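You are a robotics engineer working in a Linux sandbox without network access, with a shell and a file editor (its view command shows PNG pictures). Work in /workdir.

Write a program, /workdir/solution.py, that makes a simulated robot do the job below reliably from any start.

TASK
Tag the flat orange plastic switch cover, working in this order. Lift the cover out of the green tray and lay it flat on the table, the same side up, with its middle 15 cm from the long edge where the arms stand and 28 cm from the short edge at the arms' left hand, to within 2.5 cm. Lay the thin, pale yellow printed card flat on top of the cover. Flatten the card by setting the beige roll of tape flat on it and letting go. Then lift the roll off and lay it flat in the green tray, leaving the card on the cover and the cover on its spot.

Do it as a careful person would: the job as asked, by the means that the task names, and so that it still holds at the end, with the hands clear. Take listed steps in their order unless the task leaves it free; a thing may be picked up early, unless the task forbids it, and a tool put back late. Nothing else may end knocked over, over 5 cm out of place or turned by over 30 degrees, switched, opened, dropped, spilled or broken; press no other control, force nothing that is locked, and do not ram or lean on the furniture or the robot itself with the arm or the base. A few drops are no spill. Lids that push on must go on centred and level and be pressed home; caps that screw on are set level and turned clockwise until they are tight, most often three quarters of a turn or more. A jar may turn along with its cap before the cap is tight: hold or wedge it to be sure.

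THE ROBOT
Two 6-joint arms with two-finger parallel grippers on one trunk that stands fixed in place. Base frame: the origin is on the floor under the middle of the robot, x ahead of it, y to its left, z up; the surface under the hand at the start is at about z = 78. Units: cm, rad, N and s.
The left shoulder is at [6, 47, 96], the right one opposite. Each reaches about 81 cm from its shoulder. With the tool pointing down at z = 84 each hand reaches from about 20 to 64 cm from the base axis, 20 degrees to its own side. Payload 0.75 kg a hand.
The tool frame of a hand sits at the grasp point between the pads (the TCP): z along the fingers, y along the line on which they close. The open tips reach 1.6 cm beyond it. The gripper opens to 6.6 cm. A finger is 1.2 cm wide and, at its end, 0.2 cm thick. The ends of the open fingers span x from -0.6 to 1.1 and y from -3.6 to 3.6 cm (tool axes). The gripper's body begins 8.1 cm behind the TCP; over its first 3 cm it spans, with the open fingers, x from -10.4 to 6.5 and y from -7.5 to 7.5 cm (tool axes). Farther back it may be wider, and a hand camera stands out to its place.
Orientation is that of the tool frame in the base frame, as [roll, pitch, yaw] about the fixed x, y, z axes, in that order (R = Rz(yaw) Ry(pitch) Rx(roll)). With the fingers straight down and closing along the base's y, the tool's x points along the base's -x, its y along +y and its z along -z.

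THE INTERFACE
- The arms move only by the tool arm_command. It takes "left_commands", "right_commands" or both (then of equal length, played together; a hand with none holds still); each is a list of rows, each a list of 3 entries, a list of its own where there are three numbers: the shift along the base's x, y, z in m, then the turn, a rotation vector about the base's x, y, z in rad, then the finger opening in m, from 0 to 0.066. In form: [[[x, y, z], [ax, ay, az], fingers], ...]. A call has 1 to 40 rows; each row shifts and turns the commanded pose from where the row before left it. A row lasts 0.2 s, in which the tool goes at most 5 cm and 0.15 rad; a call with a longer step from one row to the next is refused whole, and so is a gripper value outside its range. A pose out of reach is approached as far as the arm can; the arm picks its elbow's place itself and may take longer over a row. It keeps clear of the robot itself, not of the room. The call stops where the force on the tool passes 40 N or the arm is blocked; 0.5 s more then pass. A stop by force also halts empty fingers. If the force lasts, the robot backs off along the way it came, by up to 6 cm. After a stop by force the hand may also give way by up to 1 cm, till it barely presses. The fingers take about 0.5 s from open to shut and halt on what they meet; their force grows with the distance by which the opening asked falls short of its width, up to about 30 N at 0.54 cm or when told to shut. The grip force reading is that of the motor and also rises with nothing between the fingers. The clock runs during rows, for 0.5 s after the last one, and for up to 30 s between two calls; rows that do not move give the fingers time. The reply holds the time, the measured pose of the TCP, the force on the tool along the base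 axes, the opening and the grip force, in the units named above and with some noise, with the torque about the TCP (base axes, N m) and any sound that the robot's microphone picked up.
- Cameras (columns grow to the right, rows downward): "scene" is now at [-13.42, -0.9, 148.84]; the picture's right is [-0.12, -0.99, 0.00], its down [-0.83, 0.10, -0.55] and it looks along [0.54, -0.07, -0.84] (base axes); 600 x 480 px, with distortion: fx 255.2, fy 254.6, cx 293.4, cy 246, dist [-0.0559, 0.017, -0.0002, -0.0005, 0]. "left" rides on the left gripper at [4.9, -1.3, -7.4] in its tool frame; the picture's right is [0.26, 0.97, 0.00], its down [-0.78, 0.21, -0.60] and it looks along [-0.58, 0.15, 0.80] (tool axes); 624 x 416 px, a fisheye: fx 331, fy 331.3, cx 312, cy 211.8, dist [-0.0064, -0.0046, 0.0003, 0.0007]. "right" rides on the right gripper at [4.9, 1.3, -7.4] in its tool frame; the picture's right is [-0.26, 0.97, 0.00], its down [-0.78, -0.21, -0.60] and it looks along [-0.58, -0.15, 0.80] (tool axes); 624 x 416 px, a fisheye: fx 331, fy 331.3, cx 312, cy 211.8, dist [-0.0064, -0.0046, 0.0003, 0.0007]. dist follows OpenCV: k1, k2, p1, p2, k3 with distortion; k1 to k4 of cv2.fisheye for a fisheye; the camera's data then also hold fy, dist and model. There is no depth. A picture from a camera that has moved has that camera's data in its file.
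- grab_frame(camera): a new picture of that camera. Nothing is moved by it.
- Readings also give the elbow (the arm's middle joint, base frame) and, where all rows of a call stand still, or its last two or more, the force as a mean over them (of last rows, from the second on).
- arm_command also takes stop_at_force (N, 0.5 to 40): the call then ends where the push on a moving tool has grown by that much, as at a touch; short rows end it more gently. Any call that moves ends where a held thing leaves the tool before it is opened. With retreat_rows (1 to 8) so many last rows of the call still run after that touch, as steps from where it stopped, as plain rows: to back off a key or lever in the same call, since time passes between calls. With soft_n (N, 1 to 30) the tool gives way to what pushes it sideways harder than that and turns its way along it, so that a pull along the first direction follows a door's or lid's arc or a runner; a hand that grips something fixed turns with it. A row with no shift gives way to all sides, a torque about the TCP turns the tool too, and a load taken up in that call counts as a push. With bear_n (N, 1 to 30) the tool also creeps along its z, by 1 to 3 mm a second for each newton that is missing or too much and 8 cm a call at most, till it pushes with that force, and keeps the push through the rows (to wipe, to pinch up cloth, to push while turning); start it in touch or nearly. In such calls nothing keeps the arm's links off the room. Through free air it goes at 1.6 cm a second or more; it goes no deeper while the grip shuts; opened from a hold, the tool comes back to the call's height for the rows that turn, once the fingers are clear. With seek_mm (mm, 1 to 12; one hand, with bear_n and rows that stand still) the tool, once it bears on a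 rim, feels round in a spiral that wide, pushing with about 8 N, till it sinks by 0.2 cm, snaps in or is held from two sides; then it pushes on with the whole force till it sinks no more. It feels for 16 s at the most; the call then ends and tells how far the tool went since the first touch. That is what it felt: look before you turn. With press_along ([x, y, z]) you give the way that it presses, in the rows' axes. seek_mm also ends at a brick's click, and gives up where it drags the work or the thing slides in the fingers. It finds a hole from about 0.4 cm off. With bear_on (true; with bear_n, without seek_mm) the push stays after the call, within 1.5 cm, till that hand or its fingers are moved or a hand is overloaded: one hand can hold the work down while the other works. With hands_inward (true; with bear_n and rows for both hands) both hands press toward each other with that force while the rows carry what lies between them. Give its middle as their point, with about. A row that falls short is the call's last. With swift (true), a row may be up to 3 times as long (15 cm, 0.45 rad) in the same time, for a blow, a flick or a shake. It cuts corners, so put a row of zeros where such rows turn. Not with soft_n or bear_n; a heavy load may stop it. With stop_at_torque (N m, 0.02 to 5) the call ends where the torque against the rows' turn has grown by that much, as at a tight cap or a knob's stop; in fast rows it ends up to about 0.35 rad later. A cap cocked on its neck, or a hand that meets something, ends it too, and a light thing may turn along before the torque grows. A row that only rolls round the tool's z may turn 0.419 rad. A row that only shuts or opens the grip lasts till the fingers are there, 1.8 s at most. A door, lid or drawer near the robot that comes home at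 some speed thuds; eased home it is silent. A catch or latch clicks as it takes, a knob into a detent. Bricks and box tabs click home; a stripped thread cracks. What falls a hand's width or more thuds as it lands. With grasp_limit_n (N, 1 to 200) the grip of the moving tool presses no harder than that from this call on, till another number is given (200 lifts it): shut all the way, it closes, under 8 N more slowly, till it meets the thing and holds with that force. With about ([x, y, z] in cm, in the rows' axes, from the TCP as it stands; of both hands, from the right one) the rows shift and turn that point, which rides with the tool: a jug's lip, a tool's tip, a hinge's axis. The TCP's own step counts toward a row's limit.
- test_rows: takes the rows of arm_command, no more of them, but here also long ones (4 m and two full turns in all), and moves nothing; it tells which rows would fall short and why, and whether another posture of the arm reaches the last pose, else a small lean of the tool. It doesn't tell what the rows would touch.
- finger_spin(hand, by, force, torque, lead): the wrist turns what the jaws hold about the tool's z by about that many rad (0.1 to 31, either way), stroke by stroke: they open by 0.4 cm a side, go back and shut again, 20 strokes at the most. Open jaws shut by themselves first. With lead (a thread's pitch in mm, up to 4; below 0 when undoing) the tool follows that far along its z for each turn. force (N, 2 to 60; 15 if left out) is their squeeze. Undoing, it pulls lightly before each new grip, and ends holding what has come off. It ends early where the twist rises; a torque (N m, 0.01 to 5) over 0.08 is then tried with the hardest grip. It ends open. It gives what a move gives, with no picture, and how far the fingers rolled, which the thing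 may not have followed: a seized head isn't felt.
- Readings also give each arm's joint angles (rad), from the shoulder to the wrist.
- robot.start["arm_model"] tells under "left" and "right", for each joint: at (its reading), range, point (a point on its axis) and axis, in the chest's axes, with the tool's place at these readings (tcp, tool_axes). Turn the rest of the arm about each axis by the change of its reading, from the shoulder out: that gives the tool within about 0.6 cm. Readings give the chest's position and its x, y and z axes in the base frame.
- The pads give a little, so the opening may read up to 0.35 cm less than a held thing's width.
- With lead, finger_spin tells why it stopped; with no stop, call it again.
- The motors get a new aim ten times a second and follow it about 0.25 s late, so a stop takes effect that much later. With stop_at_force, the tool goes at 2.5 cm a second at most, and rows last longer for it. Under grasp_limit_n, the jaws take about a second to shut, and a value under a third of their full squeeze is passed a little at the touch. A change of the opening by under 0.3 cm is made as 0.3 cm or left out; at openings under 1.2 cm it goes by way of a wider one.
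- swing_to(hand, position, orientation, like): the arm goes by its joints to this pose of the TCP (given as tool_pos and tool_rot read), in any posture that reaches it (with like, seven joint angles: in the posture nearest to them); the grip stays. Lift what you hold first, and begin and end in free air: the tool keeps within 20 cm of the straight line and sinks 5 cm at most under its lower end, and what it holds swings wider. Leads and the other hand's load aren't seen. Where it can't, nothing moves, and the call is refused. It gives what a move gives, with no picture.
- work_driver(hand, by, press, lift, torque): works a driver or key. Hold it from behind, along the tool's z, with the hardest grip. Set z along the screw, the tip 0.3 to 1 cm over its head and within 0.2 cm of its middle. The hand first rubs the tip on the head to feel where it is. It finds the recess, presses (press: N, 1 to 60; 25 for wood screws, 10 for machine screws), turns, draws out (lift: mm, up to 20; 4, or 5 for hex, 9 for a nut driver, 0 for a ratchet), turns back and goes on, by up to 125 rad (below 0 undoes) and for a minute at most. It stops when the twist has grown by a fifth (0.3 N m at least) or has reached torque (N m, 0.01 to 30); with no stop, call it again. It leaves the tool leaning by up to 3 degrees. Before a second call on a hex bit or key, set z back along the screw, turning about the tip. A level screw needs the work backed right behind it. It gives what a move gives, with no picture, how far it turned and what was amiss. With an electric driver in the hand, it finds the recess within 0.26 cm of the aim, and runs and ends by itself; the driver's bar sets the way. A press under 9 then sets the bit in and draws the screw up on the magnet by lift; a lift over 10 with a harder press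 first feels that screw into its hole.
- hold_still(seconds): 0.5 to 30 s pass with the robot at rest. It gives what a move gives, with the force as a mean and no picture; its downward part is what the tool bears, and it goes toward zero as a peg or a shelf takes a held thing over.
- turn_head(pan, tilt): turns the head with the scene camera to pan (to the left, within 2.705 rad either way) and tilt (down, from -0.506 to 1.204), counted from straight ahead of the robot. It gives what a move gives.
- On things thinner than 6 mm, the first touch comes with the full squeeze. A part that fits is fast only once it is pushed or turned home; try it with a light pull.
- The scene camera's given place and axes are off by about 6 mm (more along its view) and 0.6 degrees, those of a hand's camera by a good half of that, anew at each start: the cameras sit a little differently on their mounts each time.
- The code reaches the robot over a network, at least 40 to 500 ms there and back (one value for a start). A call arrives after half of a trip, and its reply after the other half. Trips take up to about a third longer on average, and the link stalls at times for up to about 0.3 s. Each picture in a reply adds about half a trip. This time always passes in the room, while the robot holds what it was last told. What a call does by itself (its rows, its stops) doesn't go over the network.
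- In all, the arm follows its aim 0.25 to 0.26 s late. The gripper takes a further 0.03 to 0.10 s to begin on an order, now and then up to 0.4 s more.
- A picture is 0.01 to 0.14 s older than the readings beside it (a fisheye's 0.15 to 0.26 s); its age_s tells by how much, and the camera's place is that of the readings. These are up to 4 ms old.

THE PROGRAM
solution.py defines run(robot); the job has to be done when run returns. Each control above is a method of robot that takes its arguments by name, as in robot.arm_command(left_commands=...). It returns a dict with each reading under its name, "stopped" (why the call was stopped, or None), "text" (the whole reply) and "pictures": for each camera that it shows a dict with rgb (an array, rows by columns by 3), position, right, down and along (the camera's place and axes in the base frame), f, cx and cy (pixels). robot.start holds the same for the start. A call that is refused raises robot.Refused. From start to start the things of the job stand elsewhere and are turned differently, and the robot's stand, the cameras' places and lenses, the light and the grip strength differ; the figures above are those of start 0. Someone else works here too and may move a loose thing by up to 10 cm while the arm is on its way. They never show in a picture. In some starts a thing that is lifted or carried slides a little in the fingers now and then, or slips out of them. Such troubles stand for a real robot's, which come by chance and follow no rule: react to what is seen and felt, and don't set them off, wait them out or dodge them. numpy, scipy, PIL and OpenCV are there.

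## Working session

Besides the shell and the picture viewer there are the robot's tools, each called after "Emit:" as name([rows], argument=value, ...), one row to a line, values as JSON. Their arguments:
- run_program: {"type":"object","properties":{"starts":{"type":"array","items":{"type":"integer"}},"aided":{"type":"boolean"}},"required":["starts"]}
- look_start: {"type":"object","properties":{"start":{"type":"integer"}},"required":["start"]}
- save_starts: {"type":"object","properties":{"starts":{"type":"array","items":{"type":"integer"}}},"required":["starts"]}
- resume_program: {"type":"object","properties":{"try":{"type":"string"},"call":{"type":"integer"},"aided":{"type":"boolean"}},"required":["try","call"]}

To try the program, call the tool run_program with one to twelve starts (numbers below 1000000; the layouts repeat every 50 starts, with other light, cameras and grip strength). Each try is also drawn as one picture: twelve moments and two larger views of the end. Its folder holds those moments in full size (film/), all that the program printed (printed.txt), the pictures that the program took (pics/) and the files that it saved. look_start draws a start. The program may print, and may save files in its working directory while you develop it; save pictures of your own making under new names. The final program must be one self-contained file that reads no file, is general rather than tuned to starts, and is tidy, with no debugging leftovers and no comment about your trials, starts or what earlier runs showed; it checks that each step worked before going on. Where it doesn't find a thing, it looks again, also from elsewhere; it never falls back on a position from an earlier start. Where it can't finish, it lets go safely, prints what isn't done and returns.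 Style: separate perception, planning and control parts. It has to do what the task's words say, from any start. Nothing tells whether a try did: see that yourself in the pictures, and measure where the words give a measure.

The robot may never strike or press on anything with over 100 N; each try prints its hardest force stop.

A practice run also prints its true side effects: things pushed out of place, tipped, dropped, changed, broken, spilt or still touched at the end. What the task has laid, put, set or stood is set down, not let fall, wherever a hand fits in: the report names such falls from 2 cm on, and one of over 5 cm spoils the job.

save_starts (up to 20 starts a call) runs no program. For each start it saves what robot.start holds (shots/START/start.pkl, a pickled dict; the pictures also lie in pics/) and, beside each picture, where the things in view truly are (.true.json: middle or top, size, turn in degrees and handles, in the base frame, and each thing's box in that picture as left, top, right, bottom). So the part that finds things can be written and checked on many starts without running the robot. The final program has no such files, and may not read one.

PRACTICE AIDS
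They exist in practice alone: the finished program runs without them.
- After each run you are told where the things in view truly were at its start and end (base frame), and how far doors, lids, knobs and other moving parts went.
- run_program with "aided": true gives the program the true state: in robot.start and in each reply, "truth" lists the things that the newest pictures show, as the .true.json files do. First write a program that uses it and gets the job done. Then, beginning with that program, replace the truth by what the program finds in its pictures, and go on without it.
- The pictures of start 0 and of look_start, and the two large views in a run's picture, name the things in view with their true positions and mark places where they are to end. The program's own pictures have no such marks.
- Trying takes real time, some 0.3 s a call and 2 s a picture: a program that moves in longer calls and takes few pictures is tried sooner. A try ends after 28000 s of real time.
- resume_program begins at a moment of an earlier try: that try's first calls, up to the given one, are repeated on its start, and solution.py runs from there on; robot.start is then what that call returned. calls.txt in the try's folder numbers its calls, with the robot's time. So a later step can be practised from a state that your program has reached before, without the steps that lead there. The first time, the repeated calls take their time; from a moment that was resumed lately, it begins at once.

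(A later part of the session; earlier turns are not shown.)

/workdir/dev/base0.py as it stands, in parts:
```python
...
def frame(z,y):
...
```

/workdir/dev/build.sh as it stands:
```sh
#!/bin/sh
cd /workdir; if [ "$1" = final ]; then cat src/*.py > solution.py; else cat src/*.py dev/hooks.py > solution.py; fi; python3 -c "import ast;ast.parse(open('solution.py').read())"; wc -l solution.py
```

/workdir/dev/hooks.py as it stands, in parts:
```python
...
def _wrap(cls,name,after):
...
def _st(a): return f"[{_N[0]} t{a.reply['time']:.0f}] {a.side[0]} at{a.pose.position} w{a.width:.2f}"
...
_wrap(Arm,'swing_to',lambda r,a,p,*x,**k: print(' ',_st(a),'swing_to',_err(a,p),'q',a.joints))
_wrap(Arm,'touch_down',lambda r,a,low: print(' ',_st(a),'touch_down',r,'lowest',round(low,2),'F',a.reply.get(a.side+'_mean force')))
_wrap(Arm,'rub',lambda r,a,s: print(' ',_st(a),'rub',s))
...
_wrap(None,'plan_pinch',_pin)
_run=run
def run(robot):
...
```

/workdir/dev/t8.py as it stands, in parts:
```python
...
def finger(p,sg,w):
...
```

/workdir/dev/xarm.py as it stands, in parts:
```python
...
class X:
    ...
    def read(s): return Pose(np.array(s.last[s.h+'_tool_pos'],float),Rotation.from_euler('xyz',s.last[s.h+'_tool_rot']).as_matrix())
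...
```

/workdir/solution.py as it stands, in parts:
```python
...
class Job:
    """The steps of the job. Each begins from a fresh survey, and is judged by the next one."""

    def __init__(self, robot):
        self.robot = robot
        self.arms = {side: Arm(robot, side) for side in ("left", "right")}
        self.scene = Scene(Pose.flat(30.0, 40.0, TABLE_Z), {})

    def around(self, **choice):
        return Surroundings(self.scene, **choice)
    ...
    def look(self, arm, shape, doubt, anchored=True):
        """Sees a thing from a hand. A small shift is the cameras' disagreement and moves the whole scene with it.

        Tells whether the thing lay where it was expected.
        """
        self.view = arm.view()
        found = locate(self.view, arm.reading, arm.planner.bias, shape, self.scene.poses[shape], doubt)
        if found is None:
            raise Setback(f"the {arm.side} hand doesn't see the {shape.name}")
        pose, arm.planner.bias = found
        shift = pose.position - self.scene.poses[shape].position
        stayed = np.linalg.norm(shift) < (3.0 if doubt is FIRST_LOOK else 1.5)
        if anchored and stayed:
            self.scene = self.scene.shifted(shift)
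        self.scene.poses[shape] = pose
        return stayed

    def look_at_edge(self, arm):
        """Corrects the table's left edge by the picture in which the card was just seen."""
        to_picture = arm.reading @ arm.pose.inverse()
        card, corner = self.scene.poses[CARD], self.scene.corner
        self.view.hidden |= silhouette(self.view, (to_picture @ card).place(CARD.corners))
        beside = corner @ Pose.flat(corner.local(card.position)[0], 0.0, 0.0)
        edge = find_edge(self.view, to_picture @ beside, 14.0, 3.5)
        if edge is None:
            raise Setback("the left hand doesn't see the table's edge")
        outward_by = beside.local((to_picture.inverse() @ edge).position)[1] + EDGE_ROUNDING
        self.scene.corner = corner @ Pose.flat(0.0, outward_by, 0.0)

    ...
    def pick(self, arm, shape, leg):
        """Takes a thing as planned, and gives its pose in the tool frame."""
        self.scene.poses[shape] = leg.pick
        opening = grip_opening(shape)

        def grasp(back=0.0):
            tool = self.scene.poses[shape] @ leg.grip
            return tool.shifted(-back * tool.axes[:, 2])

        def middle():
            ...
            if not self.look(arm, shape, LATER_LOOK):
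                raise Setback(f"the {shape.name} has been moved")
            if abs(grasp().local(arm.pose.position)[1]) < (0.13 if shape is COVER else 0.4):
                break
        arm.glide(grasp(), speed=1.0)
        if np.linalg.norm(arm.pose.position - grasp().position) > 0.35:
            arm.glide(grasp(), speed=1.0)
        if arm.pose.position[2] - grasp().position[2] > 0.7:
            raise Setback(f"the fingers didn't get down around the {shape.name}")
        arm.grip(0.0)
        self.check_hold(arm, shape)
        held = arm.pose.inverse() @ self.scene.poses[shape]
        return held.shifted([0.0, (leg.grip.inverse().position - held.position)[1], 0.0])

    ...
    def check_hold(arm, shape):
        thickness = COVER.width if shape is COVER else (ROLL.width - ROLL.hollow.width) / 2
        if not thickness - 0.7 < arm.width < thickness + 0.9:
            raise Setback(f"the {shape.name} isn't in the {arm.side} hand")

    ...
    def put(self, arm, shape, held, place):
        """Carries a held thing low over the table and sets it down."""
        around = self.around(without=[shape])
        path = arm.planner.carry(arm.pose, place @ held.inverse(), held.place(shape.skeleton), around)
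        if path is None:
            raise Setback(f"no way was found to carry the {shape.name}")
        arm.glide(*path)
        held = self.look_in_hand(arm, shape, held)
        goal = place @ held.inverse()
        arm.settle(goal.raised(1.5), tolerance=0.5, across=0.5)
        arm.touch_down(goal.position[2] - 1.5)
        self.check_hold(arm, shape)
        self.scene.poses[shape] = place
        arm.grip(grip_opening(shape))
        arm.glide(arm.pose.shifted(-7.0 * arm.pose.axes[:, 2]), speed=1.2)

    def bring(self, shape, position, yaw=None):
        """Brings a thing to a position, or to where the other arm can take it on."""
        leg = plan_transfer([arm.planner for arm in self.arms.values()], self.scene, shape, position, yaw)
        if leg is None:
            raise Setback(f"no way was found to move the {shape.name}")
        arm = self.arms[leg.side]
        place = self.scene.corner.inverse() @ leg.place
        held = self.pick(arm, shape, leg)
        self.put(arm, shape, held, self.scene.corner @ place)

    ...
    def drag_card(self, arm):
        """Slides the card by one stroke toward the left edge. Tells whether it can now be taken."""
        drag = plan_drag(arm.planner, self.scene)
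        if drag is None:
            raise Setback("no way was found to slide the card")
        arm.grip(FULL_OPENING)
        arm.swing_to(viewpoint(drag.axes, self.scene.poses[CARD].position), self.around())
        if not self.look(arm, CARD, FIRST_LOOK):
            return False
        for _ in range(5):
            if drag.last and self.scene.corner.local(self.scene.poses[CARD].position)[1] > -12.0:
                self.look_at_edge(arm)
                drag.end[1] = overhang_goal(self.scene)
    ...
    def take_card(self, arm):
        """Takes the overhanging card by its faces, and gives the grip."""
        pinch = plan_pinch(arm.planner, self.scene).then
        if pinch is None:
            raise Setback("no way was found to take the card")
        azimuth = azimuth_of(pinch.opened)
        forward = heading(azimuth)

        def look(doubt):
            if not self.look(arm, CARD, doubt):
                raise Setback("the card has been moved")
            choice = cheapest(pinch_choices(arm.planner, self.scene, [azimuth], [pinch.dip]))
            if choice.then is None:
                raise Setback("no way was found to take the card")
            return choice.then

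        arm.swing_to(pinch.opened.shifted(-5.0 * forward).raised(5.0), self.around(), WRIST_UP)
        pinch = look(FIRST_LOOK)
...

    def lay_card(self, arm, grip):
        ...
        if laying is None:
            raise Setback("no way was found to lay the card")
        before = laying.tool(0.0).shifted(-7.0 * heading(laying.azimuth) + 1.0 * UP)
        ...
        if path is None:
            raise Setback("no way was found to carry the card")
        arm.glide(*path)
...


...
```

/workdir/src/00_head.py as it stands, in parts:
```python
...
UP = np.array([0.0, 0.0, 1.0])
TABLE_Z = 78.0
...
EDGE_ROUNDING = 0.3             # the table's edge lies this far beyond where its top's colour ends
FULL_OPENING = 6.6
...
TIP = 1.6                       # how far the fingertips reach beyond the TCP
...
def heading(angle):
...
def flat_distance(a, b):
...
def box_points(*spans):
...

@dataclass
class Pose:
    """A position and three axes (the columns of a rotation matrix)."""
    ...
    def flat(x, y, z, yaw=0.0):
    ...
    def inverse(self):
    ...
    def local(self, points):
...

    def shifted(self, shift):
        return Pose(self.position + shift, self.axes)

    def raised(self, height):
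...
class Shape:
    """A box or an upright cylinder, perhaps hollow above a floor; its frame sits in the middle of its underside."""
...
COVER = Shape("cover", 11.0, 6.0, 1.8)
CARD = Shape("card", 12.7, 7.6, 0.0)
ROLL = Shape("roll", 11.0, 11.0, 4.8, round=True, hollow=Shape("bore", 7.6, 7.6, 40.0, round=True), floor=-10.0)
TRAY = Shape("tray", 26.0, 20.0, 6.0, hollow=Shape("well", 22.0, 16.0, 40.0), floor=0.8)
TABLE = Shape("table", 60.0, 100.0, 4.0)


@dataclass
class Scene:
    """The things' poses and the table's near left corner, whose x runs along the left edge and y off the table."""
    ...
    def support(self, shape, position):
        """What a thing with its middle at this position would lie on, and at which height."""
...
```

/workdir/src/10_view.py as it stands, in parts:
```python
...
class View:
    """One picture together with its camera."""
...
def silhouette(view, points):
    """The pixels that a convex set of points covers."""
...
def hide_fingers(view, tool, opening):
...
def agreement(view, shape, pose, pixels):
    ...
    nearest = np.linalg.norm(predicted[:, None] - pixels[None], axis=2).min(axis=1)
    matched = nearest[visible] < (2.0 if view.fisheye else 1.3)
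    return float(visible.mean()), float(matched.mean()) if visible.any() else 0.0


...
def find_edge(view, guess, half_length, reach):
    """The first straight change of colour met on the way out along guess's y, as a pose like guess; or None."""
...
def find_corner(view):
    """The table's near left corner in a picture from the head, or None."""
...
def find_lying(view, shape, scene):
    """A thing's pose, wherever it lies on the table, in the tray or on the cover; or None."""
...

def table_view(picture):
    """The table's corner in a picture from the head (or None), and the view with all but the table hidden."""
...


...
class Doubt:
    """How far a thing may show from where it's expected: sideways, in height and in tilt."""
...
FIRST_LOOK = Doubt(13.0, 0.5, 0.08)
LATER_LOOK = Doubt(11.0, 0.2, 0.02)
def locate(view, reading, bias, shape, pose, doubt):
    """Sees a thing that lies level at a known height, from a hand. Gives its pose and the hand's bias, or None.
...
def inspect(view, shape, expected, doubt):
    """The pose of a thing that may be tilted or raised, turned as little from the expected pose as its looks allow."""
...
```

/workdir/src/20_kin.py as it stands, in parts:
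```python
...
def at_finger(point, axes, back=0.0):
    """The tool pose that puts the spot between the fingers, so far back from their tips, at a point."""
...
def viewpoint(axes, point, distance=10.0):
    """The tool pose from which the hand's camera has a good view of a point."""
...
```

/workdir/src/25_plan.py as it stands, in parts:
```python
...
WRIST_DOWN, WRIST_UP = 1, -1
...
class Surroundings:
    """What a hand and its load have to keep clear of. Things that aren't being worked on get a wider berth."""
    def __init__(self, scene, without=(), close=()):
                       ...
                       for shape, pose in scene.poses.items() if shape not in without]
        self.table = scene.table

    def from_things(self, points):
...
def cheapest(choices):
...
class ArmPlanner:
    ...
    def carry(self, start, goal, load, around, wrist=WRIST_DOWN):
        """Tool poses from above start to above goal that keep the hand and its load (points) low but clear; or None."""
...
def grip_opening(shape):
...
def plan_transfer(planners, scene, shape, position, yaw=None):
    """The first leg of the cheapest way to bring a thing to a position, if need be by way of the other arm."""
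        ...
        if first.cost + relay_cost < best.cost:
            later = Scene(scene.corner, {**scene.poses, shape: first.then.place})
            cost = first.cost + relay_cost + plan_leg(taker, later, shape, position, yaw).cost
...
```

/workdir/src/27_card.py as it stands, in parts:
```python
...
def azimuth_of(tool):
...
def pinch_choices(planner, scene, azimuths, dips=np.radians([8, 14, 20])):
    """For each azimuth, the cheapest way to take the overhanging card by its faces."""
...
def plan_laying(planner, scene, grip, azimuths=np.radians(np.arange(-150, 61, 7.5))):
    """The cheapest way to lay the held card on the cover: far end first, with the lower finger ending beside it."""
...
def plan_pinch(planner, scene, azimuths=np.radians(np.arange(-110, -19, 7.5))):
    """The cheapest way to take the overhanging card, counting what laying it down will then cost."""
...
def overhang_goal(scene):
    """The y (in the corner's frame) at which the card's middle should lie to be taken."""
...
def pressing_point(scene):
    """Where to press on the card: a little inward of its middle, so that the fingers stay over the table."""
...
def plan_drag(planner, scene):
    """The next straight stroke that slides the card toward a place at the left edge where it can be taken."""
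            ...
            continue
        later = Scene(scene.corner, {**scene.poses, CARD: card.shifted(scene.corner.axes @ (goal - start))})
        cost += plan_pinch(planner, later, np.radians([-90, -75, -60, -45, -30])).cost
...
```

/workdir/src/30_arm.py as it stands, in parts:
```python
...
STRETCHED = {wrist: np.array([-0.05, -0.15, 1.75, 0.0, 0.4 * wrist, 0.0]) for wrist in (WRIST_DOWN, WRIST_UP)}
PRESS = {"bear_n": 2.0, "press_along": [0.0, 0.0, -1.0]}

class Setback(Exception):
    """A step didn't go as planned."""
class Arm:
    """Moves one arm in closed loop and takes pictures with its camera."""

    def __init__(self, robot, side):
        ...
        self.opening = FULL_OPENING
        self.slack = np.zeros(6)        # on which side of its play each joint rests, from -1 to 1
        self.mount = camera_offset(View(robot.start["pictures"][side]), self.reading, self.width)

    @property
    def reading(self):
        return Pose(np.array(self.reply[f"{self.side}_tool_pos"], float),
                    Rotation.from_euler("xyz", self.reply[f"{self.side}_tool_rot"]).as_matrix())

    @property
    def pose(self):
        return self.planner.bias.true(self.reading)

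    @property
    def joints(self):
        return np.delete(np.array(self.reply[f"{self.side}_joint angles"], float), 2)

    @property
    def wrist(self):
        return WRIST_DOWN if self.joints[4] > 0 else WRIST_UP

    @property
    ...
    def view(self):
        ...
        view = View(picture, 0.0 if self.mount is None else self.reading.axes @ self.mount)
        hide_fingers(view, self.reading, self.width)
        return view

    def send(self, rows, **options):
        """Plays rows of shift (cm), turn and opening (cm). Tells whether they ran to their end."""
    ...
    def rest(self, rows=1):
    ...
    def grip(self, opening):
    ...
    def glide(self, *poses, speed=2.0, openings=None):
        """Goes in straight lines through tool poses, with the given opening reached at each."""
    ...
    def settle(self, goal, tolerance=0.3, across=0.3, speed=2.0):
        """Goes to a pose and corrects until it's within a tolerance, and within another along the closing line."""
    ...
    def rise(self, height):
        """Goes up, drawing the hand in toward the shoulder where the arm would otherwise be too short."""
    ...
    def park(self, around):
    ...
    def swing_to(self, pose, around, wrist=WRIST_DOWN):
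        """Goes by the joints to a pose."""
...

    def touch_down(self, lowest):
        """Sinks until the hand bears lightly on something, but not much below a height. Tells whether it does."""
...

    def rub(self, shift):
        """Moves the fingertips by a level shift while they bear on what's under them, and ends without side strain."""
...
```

```bash
cd /workdir; python3 - <<'E'
p='src/00_head.py'; s=open(p).read()
s=s.replace('''TABLE = Shape("table", 60.0, 100.0, 4.0)
''','''TABLE = Shape("table", 60.0, 100.0, 4.0)
CLUTTER = Shape("other things", 60.0, 40.0, 17.0)
''')
s=s.replace('''    def shifted(self, shift):
        return Scene(''','''    @property
    def clutter(self):
        """The part of the table beyond the tray, which is left to whatever else stands there."""
        tray_end = self.corner.local(self.poses[TRAY].place(TRAY.corners))[:, 1].min()
        return self.corner @ Pose.flat(TABLE.length / 2, tray_end - 4.0 - CLUTTER.width / 2, 0.0)

    def top(self, shape):
        return self.poses[shape].place([0.0, 0.0, shape.height])

    def lies_on(self, shape):
        return self.support(shape, self.poses[shape].position)[0]

    def with_pose(self, shape, pose):
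        return Scene(self.corner, {**self.poses, shape: pose})

    def shifted(self, shift):
        return Scene(''')
open(p,'w').write(s)

p='src/10_view.py'; s=open(p).read()
s=s.replace('''    matched = nearest[visible] < (2.0 if view.fisheye else 1.3)
''','''    matched = nearest[visible] < ((3.0 if shape.round else 2.0) if view.fisheye else 1.3)
''')
a=s.index("def table_view(picture):"); b=s.index("@dataclass\nclass Bias:")
s=s[:a]+'''def read_scene(picture, earlier):
    """The scene in a picture from the head, or None. What's covered up is taken over from an earlier scene."""
    view = View(picture)
    corner = find_corner(view)
    if corner is None:
        return None
    view.hidden |= ~silhouette(view, corner.place(box_points((-1.5, TABLE.length), (-85.0, 9.0), (0.0, 8.0))))
    scene, unseen = Scene(corner, {}), []
    for shape in (TRAY, COVER, CARD, ROLL):
        pose = find_lying(view, shape, scene)
        if pose is None:
            if earlier is None or shape not in (COVER, CARD):
                return None
            pose = corner @ earlier.corner.inverse() @ earlier.poses[shape]
            unseen.append(shape)
        scene.poses[shape] = pose
    lids = [scene.poses[shape].position for shape in (CARD, ROLL) if shape not in unseen]
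    covered = all(any(flat_distance(scene.poses[shape].position, lid) < 8.0 for lid in lids) for shape in unseen)
    return scene if covered else None


def shows_card(view, pose):
    """Whether the part of the picture where a card in this pose would be is mostly pale yellow."""
    red, green, blue = np.moveaxis(view.logs, 2, 0)
    region = silhouette(view, pose.place(CARD.corners))
    near = cv2.dilate(region.astype(np.uint8), np.ones((31, 31), np.uint8)) > 0
    around = (cv2.dilate(near.astype(np.uint8), np.ones((61, 61), np.uint8)) > 0) & ~near & ~view.hidden
    pale = (green > np.percentile(green[around], 60) + 0.1) & (green - blue > 0.15) & (np.abs(red - green) < 0.2)
    return np.sum(pale & near & ~view.hidden) > 0.25 * np.sum(region & ~view.hidden)


'''+s[b:]
open(p,'w').write(s)

p='src/25_plan.py'; s=open(p).read()
s=s.replace('''        self.table = scene.table
''','''        self.things += [(CLUTTER, scene.clutter, 0.0)] if TRAY in scene.poses else []
        self.table = scene.table
''')
s=s.replace("later = Scene(scene.corner, {**scene.poses, shape: first.then.place})","later = scene.with_pose(shape, first.then.place)")
open(p,'w').write(s)
p='src/27_card.py'; s=open(p).read()
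s=s.replace("later = Scene(scene.corner, {**scene.poses, CARD: card.shifted(scene.corner.axes @ (goal - start))})","later = scene.with_pose(CARD, card.shifted(scene.corner.axes @ (goal - start)))")
open(p,'w').write(s)

p='src/30_arm.py'; s=open(p).read()
s=s.replace('PRESS = {"bear_n": 2.0,','PRESS = {"bear_n": 2.5,')
a=s.index("    def touch_down(self, lowest):"); b=s.index("    def rub(self, shift):")
s=s[:a]+'''    def touch_down(self):
        """Sinks until the hand bears lightly on something."""
        for rows in (10, 5, 5, 5, 5):
            before = self.pose.position[2]
            self.send(self.rest(rows), **PRESS)
            self.slack[1] = 1.0
            if before - self.pose.position[2] < 0.15:
                return

'''+s[b:]
open(p,'w').write(s)
E
cat > src/40_job.py <<'E'


HEAD_POSES = ((0.05, 0.95), (0.3, 0.85), (-0.2, 1.05), (0.15, 1.15))


class Job:
    """The steps of the job. Each begins from a fresh survey, and is judged by the next one."""

    def __init__(self, robot):
        self.robot = robot
        self.arms = {side: Arm(robot, side) for side in ("left", "right")}
        self.surveyed = None    # the scene as the head saw it last
        self.scene = Scene(Pose.flat(30.0, 40.0, TABLE_Z), {})      # the same, corrected by what the hands see
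        self.view = None
        self.busy = None        # the arm that is down at the table

    def around(self, **choice):
        return Surroundings(self.scene, **choice)

    # Looking

    def survey(self):
        """Takes the arms out of the way and looks at the table from the head."""
        for arm in self.arms.values():
            arm.park(self.around())
        self.busy = None
        for pan, tilt in HEAD_POSES:
            self.robot.turn_head(pan=pan, tilt=tilt)
            scene = read_scene(self.robot.grab_frame(camera="scene")["pictures"]["scene"], self.surveyed)
            if scene is not None:
                self.surveyed = self.scene = scene
                return scene
        raise Setback("not all things were found on the table")

    def look(self, arm, shape, doubt, anchored=True):
        """Sees a thing from a hand. A small shift is the cameras' disagreement and moves the whole scene with it.

        Tells whether the thing lay where it was expected.
        """
        self.view = arm.view()
        found = locate(self.view, arm.reading, arm.planner.bias, shape, self.scene.poses[shape], doubt)
        if found is None:
            raise Setback(f"the {arm.side} hand doesn't see the {shape.name}")
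        pose, arm.planner.bias = found
        shift = pose.position - self.scene.poses[shape].position
        stayed = np.linalg.norm(shift) < (3.0 if doubt is FIRST_LOOK else 1.5)
        self.scene = (self.scene.shifted(shift) if anchored and stayed else self.scene).with_pose(shape, pose)
        return stayed

    def confirm(self, arm, shape, doubt):
        if not self.look(arm, shape, doubt):
            raise Setback(f"the {shape.name} isn't where it was")

    def look_at_edge(self, arm):
        """Corrects the table's left edge by the picture in which the card was just seen."""
        to_picture = arm.reading @ arm.pose.inverse()
        card, corner = self.scene.poses[CARD], self.scene.corner
        self.view.hidden |= silhouette(self.view, (to_picture @ card).place(CARD.corners))
        beside = corner @ Pose.flat(corner.local(card.position)[0], 0.0, 0.0)
        edge = find_edge(self.view, to_picture @ beside, 14.0, 3.5)
        if edge is None:
            raise Setback("the left hand doesn't see the table's edge")
        outward_by = beside.local((to_picture.inverse() @ edge).position)[1] + EDGE_ROUNDING
        self.scene = Scene(corner @ Pose.flat(0.0, outward_by, 0.0), self.scene.poses)

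    def approach(self, arm, pose, wrist=WRIST_DOWN):
        arm.grip(FULL_OPENING)
        self.busy = arm
        arm.swing_to(pose, self.around(), wrist)

    # The cover and the roll

    def pick(self, arm, shape, leg):
        """Takes a thing as planned, and gives its pose in the tool frame."""
        self.scene = self.scene.with_pose(shape, leg.pick)

        def grasp(back=0.0):
            tool = self.scene.poses[shape] @ leg.grip
            return tool.shifted(-back * tool.axes[:, 2])

        self.approach(arm, viewpoint(grasp().axes, self.scene.top(shape)))
        self.confirm(arm, shape, FIRST_LOOK)
        above = (shape.height - leg.grip.place([0.0, 0.0, TIP])[2] + 1.0) / -grasp().axes[2, 2]
        arm.glide(grasp(above + 3.0), openings=[grip_opening(shape)])
        for _ in range(4):
            arm.settle(grasp(above), across=0.1)
            self.confirm(arm, shape, LATER_LOOK)
            if abs(grasp().local(arm.pose.position)[1]) < (0.13 if shape is COVER else 0.4):
                break
        arm.glide(grasp(), speed=1.0)
        if np.linalg.norm(arm.pose.position - grasp().position) > 0.35:
            arm.glide(grasp(), speed=1.0)
        if arm.pose.position[2] - grasp().position[2] > 0.7:
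            raise Setback(f"the fingers didn't get down around the {shape.name}")
        arm.grip(0.0)
        self.check_hold(arm, shape)
        held = arm.pose.inverse() @ self.scene.poses[shape]
        return held.shifted([0.0, (leg.grip.inverse().position - held.position)[1], 0.0])

    @staticmethod
    def check_hold(arm, shape):
        thickness = COVER.width if shape is COVER else (ROLL.width - ROLL.hollow.width) / 2
        if not thickness - 0.7 < arm.width < thickness + 0.9:
            raise Setback(f"the {shape.name} isn't in the {arm.side} hand")

    def look_in_hand(self, arm, shape, held):
        self.check_hold(arm, shape)
        seen = inspect(arm.view(), shape, arm.reading @ held, Doubt(3.0, 0.5, 0.08))
        return held if seen is None else arm.reading.inverse() @ seen

    def put(self, arm, shape, held, place):
        """Carries a held thing low over the table and sets it down."""
        around = self.around(without=[shape])
        path = arm.planner.carry(arm.pose, place @ held.inverse(), held.place(shape.skeleton), around)
        if path is None:
            raise Setback(f"no way was found to carry the {shape.name}")
        arm.glide(*path)
        held = self.look_in_hand(arm, shape, held)
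        goal = place @ held.inverse()
        arm.settle(goal.raised(1.0), tolerance=0.5, across=0.5)
        arm.touch_down()
        self.check_hold(arm, shape)
        self.scene = self.scene.with_pose(shape, place)
        arm.grip(grip_opening(shape))
        arm.glide(arm.pose.shifted(-7.0 * arm.pose.axes[:, 2]), speed=1.2)

    def bring(self, shape, position, yaw=None):
        """Brings a thing to a position, or to where the other arm can take it on."""
        leg = plan_transfer([arm.planner for arm in self.arms.values()], self.scene, shape, position, yaw)
        if leg is None:
            raise Setback(f"no way was found to move the {shape.name}")
        arm = self.arms[leg.side]
        place = self.scene.corner.inverse() @ leg.place
        held = self.pick(arm, shape, leg)
        self.put(arm, shape, held, self.scene.corner @ place)

    # The card

    def drag_card(self, arm):
        """Slides the card by one stroke toward the left edge. Tells whether it can now be taken."""
        drag = plan_drag(arm.planner, self.scene)
        if drag is None:
            raise Setback("no way was found to slide the card")
        self.approach(arm, viewpoint(drag.axes, self.scene.poses[CARD].position))
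        self.confirm(arm, CARD, FIRST_LOOK)
        for _ in range(5):
            if drag.last and self.scene.corner.local(self.scene.poses[CARD].position)[1] > -12.0:
                self.look_at_edge(arm)
                drag.end[1] = overhang_goal(self.scene)
            middle = self.scene.corner.local(self.scene.poses[CARD].position)
            missing = drag.end - middle
            if abs(missing[0]) < 1.5 and missing[1] < 0.4 and middle[1] < -0.7:
                return drag.last
            missing[1] -= 0.1 * max(0.0, missing[1] - 3.0)
            tool = at_finger(pressing_point(self.scene), drag.axes)
            arm.glide(tool.raised(3.5), openings=[0.0])
            arm.settle(tool.raised(1.0), tolerance=0.5, across=0.5)
            arm.touch_down()
            before = arm.pose.position
            arm.rub(self.scene.corner.axes @ missing)
            moved = self.scene.poses[CARD].shifted((arm.pose.position - before) * [1.0, 1.0, 0.0])
            self.scene = self.scene.with_pose(CARD, moved)
            arm.rise(4.0)
            arm.glide(viewpoint(drag.axes, moved.position), openings=[FULL_OPENING])
            if not self.look(arm, CARD, LATER_LOOK, anchored=False):
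                return False
        return False

    def take_card(self, arm):
        """Takes the overhanging card by its faces, and gives the grip."""
        pinch = plan_pinch(arm.planner, self.scene).then
        if pinch is None:
            raise Setback("no way was found to take the card")
        azimuth = azimuth_of(pinch.opened)
        forward = heading(azimuth)

        def look(doubt):
            self.confirm(arm, CARD, doubt)
            choice = cheapest(pinch_choices(arm.planner, self.scene, [azimuth], [pinch.dip]))
            if choice.then is None:
                raise Setback("no way was found to take the card")
            return choice.then

        self.approach(arm, pinch.opened.shifted(-5.0 * forward).raised(5.0), WRIST_UP)
        pinch = look(FIRST_LOOK)
        arm.settle(pinch.opened.shifted(-3.0 * forward), tolerance=0.4, across=0.4)
        pinch = look(LATER_LOOK)
        arm.settle(pinch.opened, tolerance=0.3, speed=1.0)
        held = pinch.grip.inverse().shifted((arm.pose.local(pinch.opened.position)) * [1.0, 0.0, 1.0])
        arm.glide(arm.pose.shifted(pinch.shut.position - pinch.opened.position), openings=[1.4])
        arm.grip(0.0)
        if not shows_card(arm.view(), arm.reading @ held):
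            raise Setback("the card isn't in the left hand")
        return held.inverse()

    def lay_card(self, arm, grip):
        """Carries the held card over the cover, rests its far end there and lowers the near end on a finger."""
        laying = plan_laying(arm.planner, self.scene, grip).then
        if laying is None:
            raise Setback("no way was found to lay the card")
        hover = laying.tool(0.0).shifted(-2.0 * heading(laying.azimuth) + 2.5 * laying.tool(0.0).axes[:, 0] + 2.5 * UP)
        path = arm.planner.carry(arm.pose, hover, grip.inverse().place(CARD.skeleton), self.around(without=[CARD]), WRIST_UP)
        if path is None:
            raise Setback("no way was found to carry the card")
        arm.glide(*path)
        arm.load = grip.inverse().place(1.1 * CARD.corners)
        self.confirm(arm, COVER, FIRST_LOOK)
        arm.load = None
        laying = plan_laying(arm.planner, self.scene, grip, [laying.azimuth]).then
        arm.glide(laying.tool(0.0).raised(2.0))
        arm.settle(laying.tool(0.0).raised(0.3), speed=1.0)
        shares = np.linspace(0.2, 1.0, 5)
        arm.glide(*map(laying.tool, shares), openings=shares * FULL_OPENING, speed=0.4)
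        arm.glide(arm.pose.shifted(-3.0 * heading(laying.azimuth)), speed=0.8)
        self.scene = self.scene.with_pose(CARD, laying.card)
        arm.glide(arm.pose.shifted(-2.0 * heading(laying.azimuth)).raised(6.0))

    def move_card(self):
        arm = self.arms["left"]
        if self.drag_card(arm):
            self.lay_card(arm, self.take_card(arm))

    def let_go(self):
        """After a setback: sets down whatever is held, opens the hand and takes it up."""
        arm = self.busy
        if arm is None:
            return
        if arm.opening == 0.0 and arm.width > 0.5:
            arm.touch_down()
            arm.grip(min(FULL_OPENING, arm.width + 2.5))
        elif arm.wrist == WRIST_UP:
            arm.grip(FULL_OPENING)
        arm.glide(arm.pose.shifted(-4.0 * arm.pose.axes[:, 2]), speed=1.0)
        arm.rise(5.0)


def run(robot):
    job = Job(robot)
    flattened = False
    for _ in range(16):
        try:
            scene = job.survey()
            cover, card, roll = (scene.poses[shape] for shape in (COVER, CARD, ROLL))
            laid = scene.lies_on(CARD) is COVER
            flattened = laid and (flattened or scene.lies_on(ROLL) is COVER)
            if not laid and flat_distance(cover.position, scene.spot) > 1.3:
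                job.bring(COVER, scene.spot, card.yaw + 0.8)
            elif not laid:
                job.move_card()
            elif not flattened:
                job.bring(ROLL, scene.top(COVER))
            elif scene.lies_on(ROLL) is not TRAY:
                job.bring(ROLL, scene.poses[TRAY].place([0.0, 0.0, TRAY.floor]))
            else:
                print("Done.")
                return
        except (Setback, robot.Refused) as trouble:
            print(f"Setback: {trouble}")
            try:
                job.let_go()
            except (Setback, robot.Refused) as trouble:
                print(f"Setback: {trouble}")
E
python3 - <<'E'
p='/workdir/src/30_arm.py'; s=open(p).read()
s=s.replace('''        hide_fingers(view, self.reading, self.width)
''','''        hide_fingers(view, self.reading, self.width)
        if self.load is not None:
            view.hidden |= cv2.dilate(silhouette(view, self.reading.place(self.load)).astype(np.uint8), np.ones((15, 15))) > 0
''')
s=s.replace('''        self.slack = np.zeros(6) ''','''        self.load = None
        self.slack = np.zeros(6) ''')
open(p,'w').write(s)
p='/workdir/dev/hooks.py'; s=open(p).read()
s=s.replace("lambda r,a,low: print(' ',_st(a),'touch_down',r,'lowest',round(low,2),'F'","lambda r,a: print(' ',_st(a),'touch_down','F'")
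s=s.replace("_run=run","_wrap(None,'shows_card',lambda r,*a: print('  shows_card',r))\n_run=run")
open(p,'w').write(s)
E
dev/build.sh
```

```text
1556 solution.py
```

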